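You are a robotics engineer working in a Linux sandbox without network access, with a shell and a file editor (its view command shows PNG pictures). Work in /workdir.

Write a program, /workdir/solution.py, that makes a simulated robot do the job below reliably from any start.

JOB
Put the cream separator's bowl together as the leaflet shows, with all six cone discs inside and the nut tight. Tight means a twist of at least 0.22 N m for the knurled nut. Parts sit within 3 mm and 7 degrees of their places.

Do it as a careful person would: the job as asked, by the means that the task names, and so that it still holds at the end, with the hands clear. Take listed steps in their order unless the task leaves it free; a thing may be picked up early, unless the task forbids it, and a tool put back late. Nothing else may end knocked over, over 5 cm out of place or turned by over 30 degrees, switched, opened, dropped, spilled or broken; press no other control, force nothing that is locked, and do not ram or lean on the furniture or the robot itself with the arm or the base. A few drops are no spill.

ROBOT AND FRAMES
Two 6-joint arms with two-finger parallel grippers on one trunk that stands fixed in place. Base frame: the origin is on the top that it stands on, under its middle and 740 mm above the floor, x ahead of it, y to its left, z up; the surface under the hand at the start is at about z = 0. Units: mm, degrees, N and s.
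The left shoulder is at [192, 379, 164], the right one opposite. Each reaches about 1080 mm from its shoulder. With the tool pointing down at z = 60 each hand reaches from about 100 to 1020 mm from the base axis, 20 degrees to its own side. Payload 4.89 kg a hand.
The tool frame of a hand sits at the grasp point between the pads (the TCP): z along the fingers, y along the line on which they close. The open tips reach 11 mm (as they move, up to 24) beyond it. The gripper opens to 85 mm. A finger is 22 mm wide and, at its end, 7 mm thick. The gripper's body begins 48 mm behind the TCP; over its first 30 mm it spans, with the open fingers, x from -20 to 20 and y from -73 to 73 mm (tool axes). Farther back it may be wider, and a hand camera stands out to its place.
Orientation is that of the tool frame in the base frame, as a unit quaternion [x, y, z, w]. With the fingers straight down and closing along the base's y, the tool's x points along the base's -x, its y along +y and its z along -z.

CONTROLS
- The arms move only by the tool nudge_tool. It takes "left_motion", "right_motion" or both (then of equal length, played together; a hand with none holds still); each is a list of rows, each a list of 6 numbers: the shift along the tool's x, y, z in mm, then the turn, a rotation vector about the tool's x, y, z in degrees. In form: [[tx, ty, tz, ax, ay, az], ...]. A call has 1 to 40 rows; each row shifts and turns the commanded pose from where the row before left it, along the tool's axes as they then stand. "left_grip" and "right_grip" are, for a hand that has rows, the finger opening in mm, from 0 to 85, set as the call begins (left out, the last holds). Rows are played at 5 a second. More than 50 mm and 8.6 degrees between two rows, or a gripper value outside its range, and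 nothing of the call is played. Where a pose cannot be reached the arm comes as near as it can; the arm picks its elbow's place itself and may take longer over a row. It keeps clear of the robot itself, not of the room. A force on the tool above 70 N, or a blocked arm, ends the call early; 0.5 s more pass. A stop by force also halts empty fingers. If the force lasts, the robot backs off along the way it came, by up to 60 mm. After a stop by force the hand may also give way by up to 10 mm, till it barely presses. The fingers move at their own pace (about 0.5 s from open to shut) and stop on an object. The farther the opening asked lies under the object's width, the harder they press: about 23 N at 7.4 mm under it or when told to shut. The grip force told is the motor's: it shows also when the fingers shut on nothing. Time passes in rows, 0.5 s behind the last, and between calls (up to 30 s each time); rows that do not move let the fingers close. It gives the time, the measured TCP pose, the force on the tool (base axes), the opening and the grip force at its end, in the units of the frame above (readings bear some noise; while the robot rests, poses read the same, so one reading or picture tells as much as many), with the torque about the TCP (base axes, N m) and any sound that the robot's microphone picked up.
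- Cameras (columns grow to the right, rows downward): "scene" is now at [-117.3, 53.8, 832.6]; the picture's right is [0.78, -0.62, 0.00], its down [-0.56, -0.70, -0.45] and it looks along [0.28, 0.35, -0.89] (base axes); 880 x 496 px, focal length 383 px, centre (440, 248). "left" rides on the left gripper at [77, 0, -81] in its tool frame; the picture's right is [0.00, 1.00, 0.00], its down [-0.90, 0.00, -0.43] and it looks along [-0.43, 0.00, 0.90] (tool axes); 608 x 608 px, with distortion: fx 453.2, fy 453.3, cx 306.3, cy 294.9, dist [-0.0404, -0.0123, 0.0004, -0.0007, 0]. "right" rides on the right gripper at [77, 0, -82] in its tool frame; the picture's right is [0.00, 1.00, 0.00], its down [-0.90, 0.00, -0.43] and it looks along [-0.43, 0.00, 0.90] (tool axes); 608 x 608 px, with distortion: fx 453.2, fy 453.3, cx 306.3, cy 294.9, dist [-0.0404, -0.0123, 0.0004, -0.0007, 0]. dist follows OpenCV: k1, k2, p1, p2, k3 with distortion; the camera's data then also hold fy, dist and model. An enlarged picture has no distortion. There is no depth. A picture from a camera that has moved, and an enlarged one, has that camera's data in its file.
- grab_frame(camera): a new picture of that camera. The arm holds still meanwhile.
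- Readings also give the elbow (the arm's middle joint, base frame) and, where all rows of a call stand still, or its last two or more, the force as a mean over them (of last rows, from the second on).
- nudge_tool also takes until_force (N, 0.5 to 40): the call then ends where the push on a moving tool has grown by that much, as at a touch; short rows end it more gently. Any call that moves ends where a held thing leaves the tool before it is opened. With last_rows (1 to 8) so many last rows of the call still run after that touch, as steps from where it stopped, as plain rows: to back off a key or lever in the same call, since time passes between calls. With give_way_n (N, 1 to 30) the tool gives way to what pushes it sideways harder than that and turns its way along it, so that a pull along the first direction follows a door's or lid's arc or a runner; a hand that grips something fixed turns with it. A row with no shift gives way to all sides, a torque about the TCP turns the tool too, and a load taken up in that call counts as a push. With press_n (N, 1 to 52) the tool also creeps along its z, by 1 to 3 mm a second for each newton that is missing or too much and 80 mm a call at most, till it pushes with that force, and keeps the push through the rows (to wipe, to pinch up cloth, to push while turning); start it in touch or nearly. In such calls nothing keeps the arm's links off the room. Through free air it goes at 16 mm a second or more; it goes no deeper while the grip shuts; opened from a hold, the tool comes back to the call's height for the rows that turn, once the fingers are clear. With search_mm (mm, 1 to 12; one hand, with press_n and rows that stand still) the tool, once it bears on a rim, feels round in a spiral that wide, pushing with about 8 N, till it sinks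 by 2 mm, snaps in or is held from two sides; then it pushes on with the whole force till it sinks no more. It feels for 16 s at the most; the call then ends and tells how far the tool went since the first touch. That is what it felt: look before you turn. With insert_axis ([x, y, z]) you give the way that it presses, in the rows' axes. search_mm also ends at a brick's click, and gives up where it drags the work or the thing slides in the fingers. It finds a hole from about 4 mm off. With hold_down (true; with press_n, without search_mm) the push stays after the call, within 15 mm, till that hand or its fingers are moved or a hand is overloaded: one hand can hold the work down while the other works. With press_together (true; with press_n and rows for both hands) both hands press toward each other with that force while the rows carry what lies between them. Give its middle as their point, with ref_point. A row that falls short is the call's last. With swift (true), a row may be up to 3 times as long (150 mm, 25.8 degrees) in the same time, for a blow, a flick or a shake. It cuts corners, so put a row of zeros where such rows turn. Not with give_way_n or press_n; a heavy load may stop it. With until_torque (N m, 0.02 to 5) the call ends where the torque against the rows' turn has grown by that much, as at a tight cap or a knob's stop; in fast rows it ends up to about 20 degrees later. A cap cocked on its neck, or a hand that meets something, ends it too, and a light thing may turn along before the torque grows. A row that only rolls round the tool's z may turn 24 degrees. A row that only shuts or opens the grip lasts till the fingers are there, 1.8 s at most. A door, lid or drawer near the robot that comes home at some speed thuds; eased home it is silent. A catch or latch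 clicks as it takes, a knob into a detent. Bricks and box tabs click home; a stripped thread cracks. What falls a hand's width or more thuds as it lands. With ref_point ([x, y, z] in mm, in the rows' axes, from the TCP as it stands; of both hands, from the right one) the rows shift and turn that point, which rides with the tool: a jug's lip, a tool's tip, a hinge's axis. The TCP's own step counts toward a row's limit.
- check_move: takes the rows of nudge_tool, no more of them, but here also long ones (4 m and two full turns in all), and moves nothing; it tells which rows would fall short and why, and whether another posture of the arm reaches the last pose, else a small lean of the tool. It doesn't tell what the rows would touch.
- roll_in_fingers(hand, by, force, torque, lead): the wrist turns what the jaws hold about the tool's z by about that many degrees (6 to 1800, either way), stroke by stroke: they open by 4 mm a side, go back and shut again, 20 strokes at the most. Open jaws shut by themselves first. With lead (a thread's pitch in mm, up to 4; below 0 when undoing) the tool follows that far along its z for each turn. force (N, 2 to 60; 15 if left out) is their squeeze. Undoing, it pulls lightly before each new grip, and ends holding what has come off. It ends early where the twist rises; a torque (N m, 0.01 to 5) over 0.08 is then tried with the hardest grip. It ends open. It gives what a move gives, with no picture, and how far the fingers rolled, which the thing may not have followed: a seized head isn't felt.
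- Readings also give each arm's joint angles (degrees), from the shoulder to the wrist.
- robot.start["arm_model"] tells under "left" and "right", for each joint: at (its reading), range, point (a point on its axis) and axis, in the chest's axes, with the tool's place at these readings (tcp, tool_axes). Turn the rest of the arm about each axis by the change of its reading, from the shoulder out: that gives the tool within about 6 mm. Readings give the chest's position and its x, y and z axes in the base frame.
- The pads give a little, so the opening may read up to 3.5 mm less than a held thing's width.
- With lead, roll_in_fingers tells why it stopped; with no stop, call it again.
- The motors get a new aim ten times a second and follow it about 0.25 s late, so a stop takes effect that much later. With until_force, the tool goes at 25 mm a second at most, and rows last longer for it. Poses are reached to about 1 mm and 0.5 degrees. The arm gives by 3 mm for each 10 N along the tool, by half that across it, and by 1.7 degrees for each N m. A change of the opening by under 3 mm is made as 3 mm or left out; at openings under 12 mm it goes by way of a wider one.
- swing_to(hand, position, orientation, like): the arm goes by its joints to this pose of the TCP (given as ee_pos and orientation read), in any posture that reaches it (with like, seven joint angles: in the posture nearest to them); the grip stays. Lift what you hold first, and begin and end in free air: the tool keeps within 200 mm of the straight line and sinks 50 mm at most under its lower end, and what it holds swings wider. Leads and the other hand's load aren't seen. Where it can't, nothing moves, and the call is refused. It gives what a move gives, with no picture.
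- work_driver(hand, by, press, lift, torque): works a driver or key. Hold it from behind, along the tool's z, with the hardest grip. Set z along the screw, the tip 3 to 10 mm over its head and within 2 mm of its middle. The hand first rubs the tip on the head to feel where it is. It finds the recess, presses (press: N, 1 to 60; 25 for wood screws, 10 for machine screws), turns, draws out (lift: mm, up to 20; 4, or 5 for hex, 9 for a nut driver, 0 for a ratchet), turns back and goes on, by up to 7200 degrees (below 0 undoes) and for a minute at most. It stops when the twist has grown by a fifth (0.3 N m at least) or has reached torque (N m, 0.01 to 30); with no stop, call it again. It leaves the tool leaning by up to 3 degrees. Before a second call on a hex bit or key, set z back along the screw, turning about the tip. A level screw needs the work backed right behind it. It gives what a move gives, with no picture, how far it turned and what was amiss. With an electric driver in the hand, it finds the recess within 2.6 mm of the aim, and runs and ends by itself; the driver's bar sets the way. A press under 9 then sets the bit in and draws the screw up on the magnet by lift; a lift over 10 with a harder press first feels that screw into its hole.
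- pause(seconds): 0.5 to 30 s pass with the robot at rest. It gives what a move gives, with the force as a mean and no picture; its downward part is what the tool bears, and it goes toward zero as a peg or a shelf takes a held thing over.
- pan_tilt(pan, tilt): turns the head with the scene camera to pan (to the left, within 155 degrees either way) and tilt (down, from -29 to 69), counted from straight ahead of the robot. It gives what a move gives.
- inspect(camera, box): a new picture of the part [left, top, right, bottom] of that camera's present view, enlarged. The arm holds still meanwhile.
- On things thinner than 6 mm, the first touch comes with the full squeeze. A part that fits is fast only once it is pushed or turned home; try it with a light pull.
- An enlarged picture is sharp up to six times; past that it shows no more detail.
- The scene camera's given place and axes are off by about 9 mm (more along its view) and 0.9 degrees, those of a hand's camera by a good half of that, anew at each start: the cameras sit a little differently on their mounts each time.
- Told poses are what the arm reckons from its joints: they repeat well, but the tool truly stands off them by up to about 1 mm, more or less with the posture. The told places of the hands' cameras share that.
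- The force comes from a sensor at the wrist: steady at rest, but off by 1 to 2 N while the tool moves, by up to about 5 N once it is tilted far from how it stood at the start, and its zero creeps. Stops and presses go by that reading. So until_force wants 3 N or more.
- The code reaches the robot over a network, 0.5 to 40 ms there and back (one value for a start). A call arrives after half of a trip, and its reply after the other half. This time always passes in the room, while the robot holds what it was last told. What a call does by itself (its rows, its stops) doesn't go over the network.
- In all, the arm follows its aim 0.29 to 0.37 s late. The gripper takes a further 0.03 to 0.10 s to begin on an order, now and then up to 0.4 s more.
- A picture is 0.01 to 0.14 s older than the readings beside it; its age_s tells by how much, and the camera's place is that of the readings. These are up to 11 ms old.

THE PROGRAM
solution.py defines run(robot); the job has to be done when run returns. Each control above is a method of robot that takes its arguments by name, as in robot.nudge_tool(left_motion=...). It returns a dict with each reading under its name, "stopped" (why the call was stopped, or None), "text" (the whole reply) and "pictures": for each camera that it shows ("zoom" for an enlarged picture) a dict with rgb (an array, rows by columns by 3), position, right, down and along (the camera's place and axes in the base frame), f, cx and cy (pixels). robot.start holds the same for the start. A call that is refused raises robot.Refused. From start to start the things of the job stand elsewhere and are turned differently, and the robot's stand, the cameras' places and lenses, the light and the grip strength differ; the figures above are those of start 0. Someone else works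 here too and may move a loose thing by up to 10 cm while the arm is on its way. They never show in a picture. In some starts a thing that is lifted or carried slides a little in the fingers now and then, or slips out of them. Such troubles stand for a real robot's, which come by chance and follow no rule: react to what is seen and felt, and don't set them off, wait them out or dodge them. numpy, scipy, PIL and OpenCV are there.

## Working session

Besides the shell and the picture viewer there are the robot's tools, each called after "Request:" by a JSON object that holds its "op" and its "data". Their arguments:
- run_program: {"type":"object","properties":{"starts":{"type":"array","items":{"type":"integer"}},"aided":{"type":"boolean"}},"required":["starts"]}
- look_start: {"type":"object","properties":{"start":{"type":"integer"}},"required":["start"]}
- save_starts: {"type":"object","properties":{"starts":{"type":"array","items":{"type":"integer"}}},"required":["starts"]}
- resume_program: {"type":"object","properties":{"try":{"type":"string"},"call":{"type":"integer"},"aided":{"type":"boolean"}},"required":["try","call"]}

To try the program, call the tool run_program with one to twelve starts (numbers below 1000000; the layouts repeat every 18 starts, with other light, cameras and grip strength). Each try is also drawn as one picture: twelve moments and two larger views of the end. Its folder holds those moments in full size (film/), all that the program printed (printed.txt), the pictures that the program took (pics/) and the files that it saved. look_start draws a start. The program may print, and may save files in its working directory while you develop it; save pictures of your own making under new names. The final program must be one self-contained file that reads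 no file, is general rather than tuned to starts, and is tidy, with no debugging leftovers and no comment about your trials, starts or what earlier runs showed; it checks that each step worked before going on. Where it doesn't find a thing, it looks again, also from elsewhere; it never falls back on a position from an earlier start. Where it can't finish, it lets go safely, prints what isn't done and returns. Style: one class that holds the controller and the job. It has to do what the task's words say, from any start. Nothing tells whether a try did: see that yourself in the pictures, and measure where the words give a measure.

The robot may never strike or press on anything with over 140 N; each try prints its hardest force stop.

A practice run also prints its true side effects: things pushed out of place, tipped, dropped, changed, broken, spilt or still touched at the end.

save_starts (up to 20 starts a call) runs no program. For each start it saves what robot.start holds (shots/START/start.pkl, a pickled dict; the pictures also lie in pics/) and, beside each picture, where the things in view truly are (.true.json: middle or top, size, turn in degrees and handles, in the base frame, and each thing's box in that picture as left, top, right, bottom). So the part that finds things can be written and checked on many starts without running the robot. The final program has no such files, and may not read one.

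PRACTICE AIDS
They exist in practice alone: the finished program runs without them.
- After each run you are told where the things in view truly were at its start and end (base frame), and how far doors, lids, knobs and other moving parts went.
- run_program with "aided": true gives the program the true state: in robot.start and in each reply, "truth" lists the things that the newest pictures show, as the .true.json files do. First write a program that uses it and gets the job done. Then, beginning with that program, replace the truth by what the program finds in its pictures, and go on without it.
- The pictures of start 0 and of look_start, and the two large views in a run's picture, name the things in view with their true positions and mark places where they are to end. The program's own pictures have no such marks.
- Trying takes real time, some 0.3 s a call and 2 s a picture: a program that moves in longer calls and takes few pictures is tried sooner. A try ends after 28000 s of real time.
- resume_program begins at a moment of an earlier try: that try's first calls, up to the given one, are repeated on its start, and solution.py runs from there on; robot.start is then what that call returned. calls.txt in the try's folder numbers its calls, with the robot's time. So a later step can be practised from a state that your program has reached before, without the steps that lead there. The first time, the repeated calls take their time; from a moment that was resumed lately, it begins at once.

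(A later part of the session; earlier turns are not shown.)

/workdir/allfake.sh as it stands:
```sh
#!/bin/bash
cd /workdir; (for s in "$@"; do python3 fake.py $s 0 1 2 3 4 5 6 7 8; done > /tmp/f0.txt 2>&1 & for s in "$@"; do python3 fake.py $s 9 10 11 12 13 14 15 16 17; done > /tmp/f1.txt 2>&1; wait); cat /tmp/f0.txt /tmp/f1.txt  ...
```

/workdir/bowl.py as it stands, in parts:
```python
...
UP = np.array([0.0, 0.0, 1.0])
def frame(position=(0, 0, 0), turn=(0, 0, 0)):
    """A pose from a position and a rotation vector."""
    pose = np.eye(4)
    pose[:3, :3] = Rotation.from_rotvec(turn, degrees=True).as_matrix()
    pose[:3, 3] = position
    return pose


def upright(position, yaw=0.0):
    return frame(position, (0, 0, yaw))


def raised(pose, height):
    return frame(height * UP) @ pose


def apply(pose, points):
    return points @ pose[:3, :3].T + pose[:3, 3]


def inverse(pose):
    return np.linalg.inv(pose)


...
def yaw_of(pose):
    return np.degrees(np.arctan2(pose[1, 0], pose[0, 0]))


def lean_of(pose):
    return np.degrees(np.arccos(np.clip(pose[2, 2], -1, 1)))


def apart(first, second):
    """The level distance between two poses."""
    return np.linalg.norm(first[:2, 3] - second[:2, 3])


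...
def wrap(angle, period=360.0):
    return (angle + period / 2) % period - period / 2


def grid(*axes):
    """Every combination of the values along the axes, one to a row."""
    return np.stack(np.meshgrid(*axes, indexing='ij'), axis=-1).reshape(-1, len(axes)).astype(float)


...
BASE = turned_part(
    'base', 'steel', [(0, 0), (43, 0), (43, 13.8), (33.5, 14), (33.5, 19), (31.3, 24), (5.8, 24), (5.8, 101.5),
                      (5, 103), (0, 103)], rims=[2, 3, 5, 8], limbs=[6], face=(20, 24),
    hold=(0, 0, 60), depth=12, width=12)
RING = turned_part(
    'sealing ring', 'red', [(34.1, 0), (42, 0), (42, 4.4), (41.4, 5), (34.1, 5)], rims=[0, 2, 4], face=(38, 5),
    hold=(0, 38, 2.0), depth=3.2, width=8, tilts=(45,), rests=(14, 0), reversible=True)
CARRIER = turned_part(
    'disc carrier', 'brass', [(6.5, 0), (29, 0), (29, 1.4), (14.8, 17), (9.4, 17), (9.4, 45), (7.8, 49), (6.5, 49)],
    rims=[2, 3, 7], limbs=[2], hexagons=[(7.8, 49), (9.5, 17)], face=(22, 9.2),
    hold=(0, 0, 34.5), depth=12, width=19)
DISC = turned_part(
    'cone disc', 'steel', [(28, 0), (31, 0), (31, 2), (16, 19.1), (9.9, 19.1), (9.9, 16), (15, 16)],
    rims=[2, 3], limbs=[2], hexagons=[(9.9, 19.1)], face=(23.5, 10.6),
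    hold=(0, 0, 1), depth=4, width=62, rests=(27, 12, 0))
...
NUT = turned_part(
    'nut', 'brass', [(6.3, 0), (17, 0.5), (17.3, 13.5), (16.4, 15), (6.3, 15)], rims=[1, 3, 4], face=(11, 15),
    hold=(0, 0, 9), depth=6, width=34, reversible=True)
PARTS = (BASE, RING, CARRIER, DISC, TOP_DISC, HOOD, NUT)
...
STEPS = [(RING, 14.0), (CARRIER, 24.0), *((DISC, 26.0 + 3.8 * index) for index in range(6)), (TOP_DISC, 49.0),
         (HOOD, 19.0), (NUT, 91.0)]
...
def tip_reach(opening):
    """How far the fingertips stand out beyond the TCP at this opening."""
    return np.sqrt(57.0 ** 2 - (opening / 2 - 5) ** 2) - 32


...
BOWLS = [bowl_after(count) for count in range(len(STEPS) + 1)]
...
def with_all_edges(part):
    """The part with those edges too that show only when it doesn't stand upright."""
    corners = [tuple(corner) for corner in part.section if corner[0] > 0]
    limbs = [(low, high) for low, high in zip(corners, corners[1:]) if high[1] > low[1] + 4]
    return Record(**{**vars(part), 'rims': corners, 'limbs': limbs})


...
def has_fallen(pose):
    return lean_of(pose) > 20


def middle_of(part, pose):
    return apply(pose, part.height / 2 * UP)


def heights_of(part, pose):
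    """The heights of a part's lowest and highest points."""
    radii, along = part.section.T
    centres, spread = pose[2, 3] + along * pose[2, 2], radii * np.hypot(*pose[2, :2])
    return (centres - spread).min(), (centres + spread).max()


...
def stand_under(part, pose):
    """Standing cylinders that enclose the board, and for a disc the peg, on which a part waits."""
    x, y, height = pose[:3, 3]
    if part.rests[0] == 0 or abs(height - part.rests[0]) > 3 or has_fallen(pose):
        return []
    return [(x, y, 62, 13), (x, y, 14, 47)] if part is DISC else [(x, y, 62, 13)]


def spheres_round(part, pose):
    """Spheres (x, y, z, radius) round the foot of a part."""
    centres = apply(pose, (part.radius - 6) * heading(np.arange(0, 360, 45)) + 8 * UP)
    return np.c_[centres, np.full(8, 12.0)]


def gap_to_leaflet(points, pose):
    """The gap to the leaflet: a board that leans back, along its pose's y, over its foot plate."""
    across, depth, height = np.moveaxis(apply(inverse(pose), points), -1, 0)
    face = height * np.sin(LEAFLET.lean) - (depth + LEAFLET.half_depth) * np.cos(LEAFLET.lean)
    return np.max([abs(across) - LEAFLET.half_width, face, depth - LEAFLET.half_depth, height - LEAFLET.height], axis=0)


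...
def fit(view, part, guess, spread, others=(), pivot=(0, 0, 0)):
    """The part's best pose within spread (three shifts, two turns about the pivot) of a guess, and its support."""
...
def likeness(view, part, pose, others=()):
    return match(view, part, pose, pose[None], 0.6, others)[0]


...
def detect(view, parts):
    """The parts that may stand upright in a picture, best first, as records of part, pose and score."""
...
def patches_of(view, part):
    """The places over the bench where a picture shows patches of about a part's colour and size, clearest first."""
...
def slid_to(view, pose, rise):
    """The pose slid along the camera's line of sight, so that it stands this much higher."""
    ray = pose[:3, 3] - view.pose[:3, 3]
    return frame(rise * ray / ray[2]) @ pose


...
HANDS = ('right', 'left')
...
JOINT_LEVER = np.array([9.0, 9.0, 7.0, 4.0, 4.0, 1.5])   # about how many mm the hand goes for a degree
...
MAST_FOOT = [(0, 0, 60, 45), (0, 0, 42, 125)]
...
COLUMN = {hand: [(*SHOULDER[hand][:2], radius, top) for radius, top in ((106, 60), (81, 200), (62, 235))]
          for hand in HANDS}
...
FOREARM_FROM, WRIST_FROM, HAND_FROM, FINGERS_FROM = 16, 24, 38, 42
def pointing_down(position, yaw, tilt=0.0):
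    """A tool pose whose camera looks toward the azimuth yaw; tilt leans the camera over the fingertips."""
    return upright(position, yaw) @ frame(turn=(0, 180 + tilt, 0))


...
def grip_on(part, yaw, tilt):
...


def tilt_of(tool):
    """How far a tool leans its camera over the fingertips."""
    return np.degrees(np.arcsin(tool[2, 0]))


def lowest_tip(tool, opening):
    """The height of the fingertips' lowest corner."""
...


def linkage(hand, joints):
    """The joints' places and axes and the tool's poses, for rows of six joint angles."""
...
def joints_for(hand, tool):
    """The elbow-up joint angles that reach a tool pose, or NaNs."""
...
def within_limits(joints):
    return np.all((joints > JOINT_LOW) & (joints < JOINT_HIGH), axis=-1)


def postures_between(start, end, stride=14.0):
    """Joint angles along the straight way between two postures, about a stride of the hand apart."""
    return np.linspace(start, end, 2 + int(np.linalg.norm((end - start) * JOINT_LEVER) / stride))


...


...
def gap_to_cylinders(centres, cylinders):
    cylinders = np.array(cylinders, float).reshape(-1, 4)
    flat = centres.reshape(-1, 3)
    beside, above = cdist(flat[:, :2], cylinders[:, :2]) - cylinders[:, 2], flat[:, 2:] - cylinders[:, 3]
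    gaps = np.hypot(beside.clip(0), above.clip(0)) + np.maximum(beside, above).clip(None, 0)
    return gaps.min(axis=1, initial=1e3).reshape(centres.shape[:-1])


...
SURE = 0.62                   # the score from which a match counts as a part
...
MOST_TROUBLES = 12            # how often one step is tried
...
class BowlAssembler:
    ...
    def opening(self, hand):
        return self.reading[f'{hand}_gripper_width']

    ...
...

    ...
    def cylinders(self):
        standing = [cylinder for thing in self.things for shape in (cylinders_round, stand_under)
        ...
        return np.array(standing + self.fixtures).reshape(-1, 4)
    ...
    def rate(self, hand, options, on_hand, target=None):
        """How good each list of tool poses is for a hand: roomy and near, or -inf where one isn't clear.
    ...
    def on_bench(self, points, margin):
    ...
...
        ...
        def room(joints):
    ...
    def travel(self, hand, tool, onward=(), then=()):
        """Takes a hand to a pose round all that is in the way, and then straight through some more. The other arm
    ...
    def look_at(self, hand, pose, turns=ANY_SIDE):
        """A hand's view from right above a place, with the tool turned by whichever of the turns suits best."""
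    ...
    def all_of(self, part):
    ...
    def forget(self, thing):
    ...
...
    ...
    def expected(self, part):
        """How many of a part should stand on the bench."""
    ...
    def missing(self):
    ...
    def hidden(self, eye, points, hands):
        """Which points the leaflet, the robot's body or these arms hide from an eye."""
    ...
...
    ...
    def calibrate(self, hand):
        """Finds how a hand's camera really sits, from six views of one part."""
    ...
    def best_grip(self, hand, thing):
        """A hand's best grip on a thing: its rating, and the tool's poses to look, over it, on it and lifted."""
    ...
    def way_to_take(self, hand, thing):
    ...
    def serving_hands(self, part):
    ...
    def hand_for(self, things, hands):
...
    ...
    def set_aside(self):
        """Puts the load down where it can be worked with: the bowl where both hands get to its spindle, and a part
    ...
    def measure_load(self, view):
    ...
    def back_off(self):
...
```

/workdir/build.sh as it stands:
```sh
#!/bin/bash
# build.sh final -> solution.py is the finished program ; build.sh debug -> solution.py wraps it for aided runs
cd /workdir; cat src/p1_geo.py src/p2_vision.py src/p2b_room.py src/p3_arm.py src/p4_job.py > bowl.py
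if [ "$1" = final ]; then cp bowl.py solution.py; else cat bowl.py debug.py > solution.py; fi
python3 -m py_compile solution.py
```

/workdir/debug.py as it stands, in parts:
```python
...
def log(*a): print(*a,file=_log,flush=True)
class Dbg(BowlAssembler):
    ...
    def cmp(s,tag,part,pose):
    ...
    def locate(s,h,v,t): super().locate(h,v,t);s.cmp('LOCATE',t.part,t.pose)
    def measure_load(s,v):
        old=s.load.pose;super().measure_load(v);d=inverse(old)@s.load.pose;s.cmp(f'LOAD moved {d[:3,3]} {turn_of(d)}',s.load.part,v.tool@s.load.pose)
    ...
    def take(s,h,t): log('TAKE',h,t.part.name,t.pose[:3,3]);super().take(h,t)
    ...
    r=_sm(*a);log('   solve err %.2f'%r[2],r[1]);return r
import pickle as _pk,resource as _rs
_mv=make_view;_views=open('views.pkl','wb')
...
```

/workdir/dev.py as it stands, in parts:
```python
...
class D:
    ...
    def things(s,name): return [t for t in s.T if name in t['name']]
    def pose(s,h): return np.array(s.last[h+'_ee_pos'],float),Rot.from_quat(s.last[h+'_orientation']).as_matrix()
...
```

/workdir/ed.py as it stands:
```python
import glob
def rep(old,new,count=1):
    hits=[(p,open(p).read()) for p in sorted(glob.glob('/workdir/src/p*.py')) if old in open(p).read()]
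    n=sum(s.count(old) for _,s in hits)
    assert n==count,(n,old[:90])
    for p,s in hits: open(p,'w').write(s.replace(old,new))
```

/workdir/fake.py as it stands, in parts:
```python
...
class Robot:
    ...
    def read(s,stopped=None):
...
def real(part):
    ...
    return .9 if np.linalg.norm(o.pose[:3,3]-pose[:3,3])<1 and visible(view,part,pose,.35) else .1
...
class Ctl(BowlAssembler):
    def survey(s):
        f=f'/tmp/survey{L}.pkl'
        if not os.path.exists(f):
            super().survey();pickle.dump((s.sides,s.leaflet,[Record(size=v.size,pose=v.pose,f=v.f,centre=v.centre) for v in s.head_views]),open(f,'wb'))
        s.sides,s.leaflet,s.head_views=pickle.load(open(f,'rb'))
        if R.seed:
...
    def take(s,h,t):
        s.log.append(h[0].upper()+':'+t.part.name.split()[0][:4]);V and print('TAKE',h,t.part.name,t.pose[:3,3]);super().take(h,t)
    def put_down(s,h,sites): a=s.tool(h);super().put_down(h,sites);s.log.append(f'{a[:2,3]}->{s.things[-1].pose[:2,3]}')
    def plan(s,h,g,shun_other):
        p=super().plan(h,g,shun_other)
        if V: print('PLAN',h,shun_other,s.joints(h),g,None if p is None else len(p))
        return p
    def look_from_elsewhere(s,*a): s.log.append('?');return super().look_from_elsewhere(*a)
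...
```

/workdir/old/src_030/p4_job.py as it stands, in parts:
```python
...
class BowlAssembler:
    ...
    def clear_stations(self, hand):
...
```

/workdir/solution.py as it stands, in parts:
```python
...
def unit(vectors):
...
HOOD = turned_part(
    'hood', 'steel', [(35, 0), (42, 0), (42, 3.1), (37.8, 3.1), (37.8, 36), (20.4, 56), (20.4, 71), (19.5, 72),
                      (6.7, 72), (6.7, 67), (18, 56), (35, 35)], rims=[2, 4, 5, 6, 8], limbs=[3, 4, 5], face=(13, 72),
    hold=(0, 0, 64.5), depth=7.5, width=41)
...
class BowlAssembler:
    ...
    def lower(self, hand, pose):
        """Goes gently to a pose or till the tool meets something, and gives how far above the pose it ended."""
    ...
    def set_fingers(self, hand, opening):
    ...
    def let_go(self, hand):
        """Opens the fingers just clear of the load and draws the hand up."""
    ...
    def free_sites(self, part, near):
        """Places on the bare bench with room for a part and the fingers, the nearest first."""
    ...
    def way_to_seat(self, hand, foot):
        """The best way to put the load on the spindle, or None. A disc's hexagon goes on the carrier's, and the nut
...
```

```bash
cd /workdir; cat > /tmp/e3.py <<'EOF'
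import sys;sys.path.insert(0,'/workdir')
from ed import rep
# ---- part definitions: one pad number
rep('''# Handling: the part's point `hold` is taken by the pads' point `pad` (across the finger, back from its tip), where it
# is `width` thick, with the tool at one of the `tilts`. `rests` are the heights at which it may wait on the bench.''',
'''# Handling: a part is taken at its point `hold`, where it is `width` thick, `depth` back from the fingertips and with
# the tool at one of the `tilts`. `rests` are the heights at which it may wait on the bench.''')
rep('hold=(0, 0, 60), pad=(0, 12)','hold=(0, 0, 60), depth=12')
rep('pad=(-7.8, 3.2)','depth=3.2')
rep('hold=(0, 0, 34.5), pad=(0, 12)','hold=(0, 0, 34.5), depth=12')
rep('pad=(0, 4)','depth=4');rep('hold=(0, 0, 27), pad=(0, 6)','hold=(0, 0, 27), depth=6');rep('pad=(0, 7.5)','depth=7.5');rep('hold=(0, 0, 9), pad=(0, 6)','hold=(0, 0, 9), depth=6')
rep('''    """The tool's pose in the frame of a part that it holds."""
    across, back = part.pad
    return upright((0, 0, 0), yaw) @ pointing_down(part.hold, 0, tilt) @ frame((-across, 0, back - tip_reach(part.width)))
''','''    """The tool's pose in the frame of a part that it holds. Tilted fingers take it near their lower corner."""
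    shift = ((11 - part.depth) * np.clip(tilt / 45, -1, 1), 0, part.depth - tip_reach(part.width))
    return upright((0, 0, 0), yaw) @ pointing_down(part.hold, 0, tilt) @ frame(shift)
''')
rep('''    return apply(tool, grid([-11, 11], [0], [tip_reach(opening)]))[:, 2].min()''',
    '''    return apply(tool, grid([-11, 11], [-opening / 2 - 7, opening / 2 + 7], [tip_reach(opening)]))[:, 2].min()''')
rep('''    if has_fallen(pose):
        return [(*middle_of(part, pose)[:2], np.hypot(part.radius, part.height / 2), heights_of(part, pose)[1])]
    return [(*pose[:2, 3], radius, pose[2, 3] + top) for radius, top in part.bulk]
''','''    x, y, _ = middle_of(part, pose)
    if has_fallen(pose):
        return [(x, y, np.hypot(part.radius, part.height / 2), heights_of(part, pose)[1])]
    return [(x, y, radius, pose[2, 3] + top) for radius, top in part.bulk]
''')
rep('''# Where the groups begin''','''BODY = MAST_FOOT + COLUMN['right'] + COLUMN['left']

# Where the groups begin''')
rep('''          for hand in HANDS}

BODY''','''          for hand in HANDS}
BODY''')
rep('''def hand_spheres(''','''def postures_near(hand, tool, random):
    """Postures with the tool shifted and turned from a pose, at about the same height."""
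    changes = random.uniform((-260, -260, 10, -100), (260, 260, 30, 100), (150, 4))
    return [joints_for(hand, upright(tool[:3, 3] + change[:3], change[3]) @ frame(-tool[:3, 3]) @ tool)
            for change in changes]


def hand_spheres(''')
# ---- room
rep('''        On their way the fingers keep above all parts. At a target the margin round the parts is small, and the
        fingers may touch what stands there."""''','''        On their way the fingers keep above all parts. At a target the margins are small, the fingers may touch what
        stands there, and after trouble they may feel their way closer to what is around it."""''')
rep('''        if target is None:
            parts[:, FINGERS_FROM:] = np.minimum''','''        leaflet = gap_to_leaflet(centres, self.leaflet) - 32
        if target is None:
            parts[:, FINGERS_FROM:] = np.minimum''')
rep('''            fingers = centres[:, FINGERS_FROM:]
''','''            slack = 6 * np.clip(self.troubles - 1, 0, 3)
''')
rep('''(cylinders[:, 3] > target[2, 3] + 1)]''','''(cylinders[:, 3] > target[2, 3] + 5)]''')
rep('''            parts[:, FINGERS_FROM:] = gap_to_cylinders(fingers, others) - 2
''','''            parts[:, FINGERS_FROM:] = gap_to_cylinders(centres[:, FINGERS_FROM:], others) - 2 + slack
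            leaflet[:, HAND_FROM:] += slack
            leaflet[:, FINGERS_FROM:] += 1.5 * slack
''')
rep('''        leaflet = gap_to_leaflet(centres, self.leaflet) - 32
        return np.min(''','''        return np.min(''')
rep('''    def clear_stations(self, hand):
        stations = self.stations[hand]
        places''','''    def clear_stations(self, hand, more=()):
        stations = np.vstack([self.stations[hand], *more])
        stations = stations[within_limits(stations)]
        places''')
# ---- planning low with a load
rep('''        """Postures that lead an arm to the goal, or None. Where an end is cramped, it only may not get more so."""''',
'''        """Postures that lead an arm to the goal, or None. Where an end is cramped, it only may not get more so.
        A load is kept low, so that it would not fall far."""''')
rep('''        stations = self.clear_stations(hand)
        stations[:, 5] = np.interp(self.random.uniform(-0.5, 1.5, len(stations)), (0, 1), nodes[:, 5])
        stations[::4, 5] = self.random.uniform(-160, 160, len(stations[::4]))
        lifted = [joints_for(hand, raised(tool, rise)) for tool in linkage(hand, nodes).tool for rise in (40, 90, 160)]
        stations = np.vstack([stations, lifted])
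        stations = stations[within_limits(stations)]
        nodes = np.vstack([nodes, stations[(room(stations) >= least).all(axis=1)]])
        costs = cdist(nodes * JOINT_LEVER, nodes * JOINT_LEVER) ** 1.5
''','''        stations, ends = self.stations[hand].copy(), linkage(hand, nodes).tool
        stations[:, 5] = np.interp(self.random.uniform(-0.5, 1.5, len(stations)), (0, 1), nodes[:, 5])
        stations[::4, 5] = self.random.uniform(-160, 160, len(stations[::4]))
        if self.carries(hand):
            stations = np.vstack([stations, *(postures_near(hand, tool, self.random) for tool in ends)])
        lifted = [joints_for(hand, raised(tool, rise)) for tool in ends for rise in (20, 50, 90, 160)]
        stations = np.vstack([self.usable(hand, stations), *filter(within_limits, lifted)])
        nodes = np.vstack([nodes, stations[(room(stations) >= least).all(axis=1)]])
        high = (linkage(hand, nodes).tool[:, 2, 3] - ends[:, 2, 3].max() - 30).clip(0) * self.carries(hand)
        costs = cdist(nodes * JOINT_LEVER, nodes * JOINT_LEVER) ** 1.5 * (1 + (high + high[:, None]) / 20)
''')
rep('''    def clear_stations(self, hand, more=()):
        stations = np.vstack([self.stations[hand], *more])
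        stations = stations[within_limits(stations)]
''','''    def usable(self, hand, stations):
        """Those of the postures that are clear, with the hand well over the bench or high up."""
        stations = stations[within_limits(stations)]
''')
rep('self.clear_stations(hand)','self.usable(hand, self.stations[hand])',2)
rep('''    def on_hand(self, hand):
        carrying = self.load and hand == self.hand
        return hand_spheres(self.opening(hand), spheres_round(self.load.part, self.load.pose) if carrying else ())
''','''    def carries(self, hand):
        return bool(self.load) and hand == self.hand

    def on_hand(self, hand):
        load = spheres_round(self.load.part, self.load.pose) if self.carries(hand) else ()
        return hand_spheres(self.opening(hand), load)
''')
rep('''        if self.load and hand == self.hand:
            rise = max(rise, CARRY - (self.aim[hand] @ self.load.pose)[2, 3])
''','''        if self.carries(hand):
            rise = max(rise, CARRY - heights_of(self.load.part, self.aim[hand] @ self.load.pose)[0])
''')
# ---- looking
rep('''    def take_note(self, view):
        """Adds the parts that a picture shows to those known, keeping the best matches of each kind."""
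        shapes = [part for part in (BOWLS[self.placed], *PARTS[1:]) if self.expected(part)]
        seen = [thing for thing in detect(view, shapes)
                if thing.score > SURE and gap_to_leaflet(thing.pose[:3, 3], self.leaflet) > 12
                and not self.hidden(view.pose[:3, 3], thing.pose[None, :3, 3], ())[0]]
        candidates, self.things = sorted(self.things + seen, key=lambda thing: -thing.score), []
        for thing in candidates:
            free = all(apart(thing.pose, other.pose) > 0.75 * (thing.part.radius + other.part.radius)
                       for other in self.things)
            if free and len(self.all_of(thing.part)) < self.expected(thing.part):
                self.things.append(thing)
''','''    def could_show(self, view, place):
        """Whether a picture could show a part at this place, rather than the robot or the leaflet's drawings."""
        return (gap_to_leaflet(place, self.leaflet) > 12 and gap_to_cylinders(place[None], BODY)[0] > -15
                and not self.hidden(view.pose[:3, 3], place[None], ())[0])

    def clash(self, first, second):
        """Whether two things are too close to be both real. A coloured part that fell may lie on another one."""
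        part = STEPS[self.done][0]
        if self.troubles and part.colour != 'steel' and (first.part is part) != (second.part is part):
            return False
        return apart(first.pose, second.pose) < 0.75 * (first.part.radius + second.part.radius)

    def keep_best(self, view, found, least):
        """Adds what was found to the things known, keeping the best matches of each kind."""
        found = [thing for thing in found if thing.score > least and self.could_show(view, thing.pose[:3, 3])]
        candidates, self.things = sorted(self.things + found, key=lambda thing: -thing.score), []
        for thing in candidates:
            if len(self.all_of(thing.part)) < self.expected(thing.part) and not any(
                    self.clash(thing, other) for other in self.things):
                self.things.append(thing)

    def take_note(self, view):
        """Notes the parts that a picture shows. After trouble, a missing one may also lie any way up."""
        self.keep_best(view, detect(view, list(filter(self.expected, (BOWLS[self.placed], *PARTS[1:])))), SURE)
        for part in self.missing() if self.troubles else ():
            alike = [thing.pose for thing in self.things if thing.part.colour == part.colour]
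            places = [place for place in patches_of(view, part) if self.on_bench(place, -20)
                      and self.could_show(view, place) and all(apart(frame(place), pose) > 30 for pose in alike)]
            self.keep_best(view, [fit_any_way(view, part, place) for place in places[:3]], LIKELY)
''')
rep('''gap_to_cylinders(cells, MAST_FOOT + COLUMN['left'] + COLUMN['right']) > 0]''','''gap_to_cylinders(cells, BODY) > 0]''')
rep('''CARRY = 126.0 ''','''LIKELY = 0.55                 # the same for a part that may lie any way up
CARRY = 126.0 ''')
rep('''        ray = free[:3, 3] - view.pose[:3, 3]
        level = fit(view, part, upright(free[:3, 3] - sink * ray / ray[2], yaw_of(free)), (1, 1, 0, 0, 0))[0]
''','''        level = fit(view, part, upright(slid_to(view, free, -sink)[:3, 3], yaw_of(free)), (1, 1, 0, 0, 0))[0]
''')
rep('''            self.forget(thing)
            self.lost_at = thing.pose
            raise RuntimeError(f'the {part.name} is no longer where it was seen')
        askew = (lean_of(free) > 4 or abs(sink) > 3) and free_score > level_score + 0.1
        thing.pose, thing.score = free if askew and hand in self.mounts else level, 2.0
''','''            self.lose(thing)
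        askew = (lean_of(free) > 4 or abs(sink) > 3) and free_score > level_score + 0.1 * (sink < 7)
        thing.pose, thing.score = free if askew and hand in self.mounts else level, 2.0

    def study(self, hand, thing):
        """Finds out from two sides how a part lies that may have fallen, and forgets it if it isn't there."""
        part, views, poses = thing.part, [], [thing.pose]

        def merit(pose):
            return np.mean([agreement(view, part, pose) for view in views]) + 0.05 * (lean_of(pose) < 5)

        for turns in (ANY_SIDE, OTHER_SIDE):
            middle = middle_of(part, thing.pose)
            views.append(self.look_at(hand, frame(middle), turns))
            patches = [place for place in patches_of(views[-1], part) if np.linalg.norm(place - middle) < 55]
            poses += [thing.pose] + [fit_any_way(views[-1], part, place).pose for place in (middle, *patches[:1])]
            poses += [refine(view, with_all_edges(part), pose, range(5))[0] for view in views for pose in poses]
            thing.pose = max(poses, key=merit)
        if merit(thing.pose) < LIKELY - 0.1:
            self.lose(thing)
        thing.score = 2.0
''')
rep('''    @property
    def bowl(self):''','''    def lose(self, thing):
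        self.forget(thing)
        self.lost_at = thing.pose
        raise RuntimeError(f'the {thing.part.name} is no longer where it was seen')

    @property
    def bowl(self):''')
rep('''            self.forget(bowl)
            self.lost_at = bowl.pose
            raise RuntimeError('the bowl is no longer where it was seen')
''','''            self.lose(bowl)
''')
rep('turns=range(0, 360, 30)):','turns=ANY_SIDE):')
rep('for turns in (range(0, 360, 30), range(60, 301, 30), range(60, 301, 30)):','for turns in (ANY_SIDE, OTHER_SIDE, OTHER_SIDE):')
rep('''TILE = np.array''','''ANY_SIDE, OTHER_SIDE = range(0, 360, 30), range(60, 301, 30)   # turns of the tool for a first and a further look
TILE = np.array''')
rep('''if thing.pose[2, 3] < 1 and thing.part is not NUT]''','''if heights_of(thing.part, thing.pose)[1] < thing.part.height + 1
                    and lean_of(thing.pose) < 1 and thing.part is not NUT]''')
# ---- taking
rep('''        part, level = thing.part, upright(thing.pose[:3, 3], yaw_of(thing.pose))
        grips = [(yaw, tilt) for tilt in part.tilts for yaw in range(0, 360, 10)]
        grasps = np.array([thing.pose @ grip_on(part, yaw, tilt) for yaw, tilt in grips])
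        if abs(level[2, 3] - part.rests[0]) > 3:
            grasps[:, 2, 3] += [max(level[2, 3] - 0.5 - lowest_tip(grasp, part.width), 0) for grasp in grasps]
        options = [[grasp @ frame(-max(100, (grasp[2, 3] - 150) / grasp[2, 2]) * UP),
                    raised(grasp, part.height - part.hold[2] + 35), grasp, raised(grasp, CARRY - level[2, 3])]
                   for grasp in grasps]
        ratings = self.rate(hand, options, hand_spheres(part.width + 14), level)
        ratings -= [(tilt < 0) * (100 - tilt) + (part is CARRIER) * abs(wrap(yaw - 30, 60)) for yaw, tilt in grips]
        ratings += 3 * (part is RING) * (grasps[:, 2, 3] - grasps[:, 2, 3].max())
        return ratings.max(), options[ratings.argmax()]
''','''        part, pose = thing.part, thing.pose
        low, top = heights_of(part, pose)
        any_tilt = has_fallen(pose) or part is RING and self.troubles > 1
        yaws, tilts = grid(np.arange(0, 360, 10), np.arange(-90, 91, 15) if any_tilt else part.tilts).T
        grasps = np.array([pose @ grip_on(part, yaw, tilt) for yaw, tilt in zip(yaws, tilts)])
        tips = np.array([lowest_tip(grasp, part.width + 7) for grasp in grasps])
        free_below = stand_under(part, pose) and not (part is RING and self.troubles)
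        rises = (low - (9 if free_below else 0.5) - tips).clip(0)
        grasps[:, 2, 3] += rises
        options = [[grasp @ frame(-max(100, (grasp[2, 3] - 150) / min(grasp[2, 2], -0.4)) * UP),
                    raised(grasp, top + 28 - tip), grasp, raised(grasp, CARRY - low)]
                   for grasp, tip in zip(grasps, tips + rises)]
        ratings = self.rate(hand, options, hand_spheres(part.width + 14), frame((*middle_of(part, pose)[:2], low)))
        ratings -= (tilts != part.tilts[0]) * (100 + abs(tilts - part.tilts[0]))
        ratings -= (part is CARRIER and not any_tilt) * abs(wrap(yaws - 30, 60))
        ratings -= 3 * (tips.max() - tips if part is RING else has_fallen(pose) * (rises + 50 * abs(grasps[:, 2, 1])))
        ratings[rises > 5] = -np.inf
        return ratings.max(), options[ratings.argmax()]
''')
rep('''        """The share of all sides from which a hand could put such a part on a bowl at this site."""
''','''        """The share of all sides from which a hand could put such a part on a bowl at this site."""
        if gap_to_cylinders(site[None, :3, 3], BODY)[0] < BASE.radius + 12:
            return 0.0
''')
rep('''        """Of these hands and things, the pair that suits best, or None."""
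        pairs = [(self.best_grip(hand, thing)[0] + 25 * (hand == self.hand) + 25 * (hand in self.mounts), hand, thing)
                 for hand in hands for thing in things]
''','''        """Of these hands and things, the pair that suits best, or None. Repeated trouble changes the hand."""
        favour = 25 if self.troubles < 3 else -60
        pairs = [(self.best_grip(hand, thing)[0] + favour * (hand == self.hand) + 25 * (hand in self.mounts),
                  hand, thing) for hand in hands for thing in things]
''')
rep('''            self.calibrate(hand)
        look, over, grasp, lifted = self.way_to_take(hand, thing)
        for _ in range(3):
''','''            self.calibrate(hand)
        if self.troubles and thing is not self.bowl and not stand_under(part, thing.pose):
            self.study(hand, thing)
        look, over, grasp, lifted = self.way_to_take(hand, thing)
        for _ in range(0 if has_fallen(thing.pose) else 3):
''')
rep('''pose=inverse(self.tool(hand)) @ thing.pose)''','''pose=inverse(self.tool(hand)) @ thing.pose, troubles=0)''')
rep('''        """Stands the load on the first of the sites that the hand can get to."""
        part = self.load.part

        def way_down(site):
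            lowered = [site @ upright((0, 0, 0), yaw) @ inverse(self.load.pose) for yaw in range(0, 360, 20)]
            options = [[raised(tool, CARRY), raised(tool, 50), tool] for tool in lowered]
            ratings = self.rate(hand, options, self.on_hand(hand), site)
            return options[ratings.argmax()] if np.isfinite(ratings.max()) else None

        for site in sites:
            way = way_down(site)
            if way:
                self.travel(hand, way[0], way[1:])
                with suppress(RuntimeError):
                    self.measure_load(self.look(hand))
                way = way_down(site)
''','''        """Stands the load on the first of the sites that the hand can get to."""
        part = self.load.part
        for site in sites:
            way = self.way_down(hand, site)
            if way:
                self.travel(hand, way[0], way[1:])
                with suppress(RuntimeError):
                    self.measure_load(self.look(hand))
                way = self.way_down(hand, site)
''')
rep('''    def put_down(self, hand, sites):''','''    def way_down(self, hand, site):
        """The tool's poses that stand the load on a site, or None. A part that is held from its side may be set
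        down leaning, and then drops onto its foot."""
        part, grip = self.load.part, inverse(self.load.pose)
        tilt, options = tilt_of(grip), []
        leans, yaws = grid(np.arange(0, np.clip(abs(tilt) - 27, 1, 46), 15), np.arange(0, 360, 20)).T
        for lean, yaw in zip(leans, yaws):
            stance = site @ upright((0, 0, 0), yaw) @ frame(turn=-np.sign(tilt) * lean * grip[:3, 1])
            tool = raised(stance @ grip, -min(heights_of(part, stance)[0], lowest_tip(stance @ grip, part.width)))
            options.append([raised(tool, CARRY), raised(tool, 50), tool])
        ratings = self.rate(hand, options, self.on_hand(hand), site) - leans
        return options[ratings.argmax()] if np.isfinite(ratings.max()) else None

    def put_down(self, hand, sites):''')
rep('''chain((site for site in sites
''','''chain((site for site in sites[:150]
''')
rep('''        """Moves the bowl if no hand gets this part to its spindle or, once the ring is on, not the hand that some
        disc needs."""
        hands = self.serving_hands(DISC)
        stranded = [disc for disc in self.all_of(DISC) if not self.hand_for([disc], hands) and self.hand_for([disc], HANDS)]
        if self.serving_hands(part) and (part is RING or not stranded):
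            return
        choice = self.hand_for([self.bowl], HANDS)
''','''        """Moves the bowl if no hand gets this part to its spindle."""
        choice = not self.serving_hands(part) and self.hand_for([self.bowl], HANDS)
''')
rep('''        if not np.isfinite(ratings.max()) or part is NUT and lean_of(grip) < 173:
            return None
''','''        awry = lean_of(grip) < 173 if part is NUT else min(abs(tilt_of(grip) - np.array(part.tilts))) > 12
        if awry or not np.isfinite(ratings.max()):
            return None
''')
rep('''    def back_off(self, put_down):
        """After trouble, draws the working hand up with its load or with loose fingers, and may put the load down."""''',
'''    def back_off(self):
        """After trouble, draws the working hand up with its load or with loose fingers. A load that gives trouble
        again, or with which the job is given up, is put down."""''')
rep('''            if self.load and put_down:
                self.set_aside()
''','''            if self.load:
                self.load.troubles += 1
                if self.load.troubles > 1 or self.troubles == MOST_TROUBLES:
                    self.set_aside()
''')
rep('self.back_off(put_down=self.troubles % 4 == 0)','self.back_off()')
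EOF
python3 /tmp/e3.py && ./build.sh debug && python3 -m pyflakes bowl.py 2>/dev/null | head; cat >> fake.py <<'EOF'
EOF
python3 - <<'EOF'
s=open('/workdir/fake.py').read()
s=s.replace("class Ctl(BowlAssembler):","""def patches_of(view,part): return []
def agreement(view,part,pose): return likeness(view,part,pose)
def refine(view,part,pose,*a,**k): return pose,.9
def fit_any_way(view,part,place):
    o=min(real(part),key=lambda o:np.linalg.norm(o.pose[:3,3]-place))
    return Record(part=part,pose=o.pose.copy() if np.linalg.norm((o.pose[:3,3]-place)[:2])<30 else frame(place),score=.8)
class Ctl(BowlAssembler):""")
s=s.replace("""        s.sides,s.leaflet,s.head_views=pickle.load(open(f,'rb'))""","""        s.sides,s.leaflet,s.head_views=pickle.load(open(f,'rb'))
        if R.seed:
            s.leaflet=s.leaflet@upright((*R.rng.normal(0,8,2),0),R.rng.normal(0,2))
            for x in s.sides: x.offset+=R.rng.normal(0,10)
    def follow(s,h,corners,ending=()):
        if s.carries(h):
            z=max((linkage(h,postures_between(a,b)).tool@s.load.pose)[:,2,3].max() for a,b in zip(corners,corners[1:]))
            if z>175: s.log.append(f'^{z:.0f}')
        super().follow(h,corners,ending)""")
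open('/workdir/fake.py','w').write(s)
EOF
rm -f /tmp/survey*.pkl; ls layouts.pkl; time ./allfake.sh 0
```

```text
layouts.pkl
1 == L0 seed0 done 11 sim 440 calls 280 cpu 11 ? ? L:seal L:disc L:c L:c L:c L:c L:c L:c L:top L:hood L:nut []
1 == L1 seed0 done 11 sim 404 calls 276 cpu 12 ? L:seal L:disc L:c L:c L:c L:c L:c L:c L:top L:hood L:nut []
1 == L2 seed0 done 11 sim 398 calls 278 cpu 14 ? R:seal R:disc R:c R:c R:c R:c R:c R:c R:top R:hood R:nut []
1 == L3 seed0 done 11 sim 442 calls 293 cpu 15 ? R:seal R:disc R:c R:c R:c R:c L:c L:c L:top L:hood L:nut []
1 == L4 seed0 done 11 sim 513 calls 318 cpu 82 ? ? ? ? R:base [142. 313.]->[220. -20.] R:seal R:disc R:c R:c L:c L:c L:c L:c L:top L:hood L:nut []
1 == L5 seed0 done 11 sim 439 calls 296 cpu 16 ? ? R:seal R:disc R:c R:c L:c L:c L:c L:c R:top R:hood R:nut []
1 == L6 seed0 done 11 sim 455 calls 306 cpu 53 ? ? L:seal R:disc R:c R:c L:c L:c L:c L:c R:top R:hood R:nut [  8. 179.]->[ 60. 200.] R:nut []
1 == L7 seed0 done 11 sim 495 calls 314 cpu 19 ? ? R:seal R:disc R:c R:c L:c L:c L:c L:c R:top R:hood R:nut [22. 92.]->[ 60. 120.] L:nut []
1 == L8 seed0 done 11 sim 476 calls 303 cpu 18 ? R:base [200. 370.]->[120. 120.] R:seal R:disc R:c R:c L:c L:c L:c L:c L:top L:hood L:nut []
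1 == L9 seed0 done 11 sim 449 calls 297 cpu 22 ? ? L:seal L:disc L:c L:c L:c L:c L:c L:c R:top R:hood R:nut []
1 == L10 seed0 done 11 sim 423 calls 283 cpu 17 ? ? ? R:seal R:disc R:c R:c R:c R:c R:c R:c R:top R:hood R:nut []
1 == L11 seed0 done 11 sim 438 calls 294 cpu 23 ? R:seal R:disc R:c R:c L:c L:c L:c L:c L:top L:hood R:nut []
1 == L12 seed0 done 11 sim 432 calls 290 cpu 45 R:seal R:disc R:c R:c L:c L:c L:c L:c L:top L:hood R:nut []
1 == L13 seed0 done 11 sim 452 calls 293 cpu 14 ? R:seal R:disc R:c R:c R:c R:c L:c L:c L:top L:hood L:nut []
1 == L14 seed0 done 11 sim 435 calls 290 cpu 31 ? R:seal R:disc R:c R:c L:c L:c L:c L:c R:top R:hood R:nut []
1 == L15 seed0 done 11 sim 445 calls 296 cpu 20 ? ? R:seal L:disc L:c L:c L:c L:c L:c L:c L:top R:hood R:nut []
1 == L16 seed0 done 11 sim 476 calls 309 cpu 21 ? ? R:seal R:base [232. 420.]->[360. 200.] R:disc R:c R:c L:c L:c L:c L:c L:top L:hood R:nut []
1 == L17 seed0 done 11 sim 457 calls 306 cpu 18 ? R:seal R:disc R:base [157. 283.]->[220. 220.] R:c R:c R:c L:c L:c L:c L:top L:hood L:nut []
real	4m2.618s
user	7m15.277s
sys	0m7.048s
```

```bash
cd /workdir
python3 - <<'EOF'
s=open('/workdir/debug.py').read()
s=s.replace("    def measure_load(s,v):","    def study(s,h,t): super().study(h,t);s.cmp('STUDY',t.part,t.pose)\n    def put_down(s,h,sites): log('PUTDOWN',h,s.load.part.name,'tilt %.0f'%tilt_of(inverse(s.load.pose)));super().put_down(h,sites)\n    def measure_load(s,v):",1)
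s=s.replace("import pickle as _pk","""_fa=fit_any_way
def fit_any_way(view,part,place):
    f=_fa(view,part,place);log(f'      any {part.name} {middle_of(part,f.pose)} lean {lean_of(f.pose):.0f} score {f.score:.2f}');return f
import pickle as _pk""",1)
open('/workdir/debug.py','w').write(s)
EOF
cat > exp2.py <<'EOF'
class Dbg(Dbg):
    dropped=()
    def thread_on(s,hand,foot):
        part=s.load.part
        if part is DISC or part.name in s.dropped: return super().thread_on(hand,foot)
        rng=np.random.default_rng(int(abs(s.bowl.pose[0,3])*1000)+s.done);s.dropped+=(part.name,)
        if part is HOOD and rng.random()<.5: return super().thread_on(hand,foot)
        way=s.way_to_seat(hand,foot);back=unit(way[0][:3,3]-way[1][:3,3]);mode=rng.random()
        if part is NUT:
            s.set_aside();thing=s.things[-1];NUT.tilts=(45,)
            try: s.take(hand,thing)
            finally: NUT.tilts=(0,-15,-25)
            s.load.pose=s.load.pose@frame(7.5*UP)@frame(turn=-80*inverse(s.load.pose)[:3,1]*-1)@frame(-17*UP)
            log('EXP nut lay, tilt',tilt_of(inverse(s.load.pose)))
            sites=s.free_sites(NUT,s.tool(hand));w=next(filter(None,(s.way_down(hand,x) for x in sites)))
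            s.travel(hand,w[0],w[1:]);s.lower(hand,raised(w[-1],-4));s.lost_at=s.tool(hand);s.let_go(hand)
            raise RuntimeError('EXPERIMENT nut laid on its side')
        off=rng.uniform(8,part.radius+4) if mode<.6 else rng.uniform(part.radius+6,110)
        s.travel(hand,frame(off*back)@way[1]);log('EXP drop',part.name,off)
        s.set_fingers(hand,part.width+14);s.set_fingers(hand,0)
EOF
./build.sh debug; cat exp2.py >> solution.py; python3 - <<'EOF'
exec(open('/workdir/lib.py').read())
g=grip_on(NUT,0,45);lp=inverse(g)
for sgn in (1,-1):
    p=lp@frame(7.5*UP)@frame(turn=sgn*80*g[:3,1])@frame(-17*UP);print(sgn,tilt_of(inverse(p)),inverse(p)[:3,2])
EOF
```

```text
1 -35.0 [ 0.57  0.   -0.82]
-1 55.000000000000014 [-0.82  0.    0.57]
```

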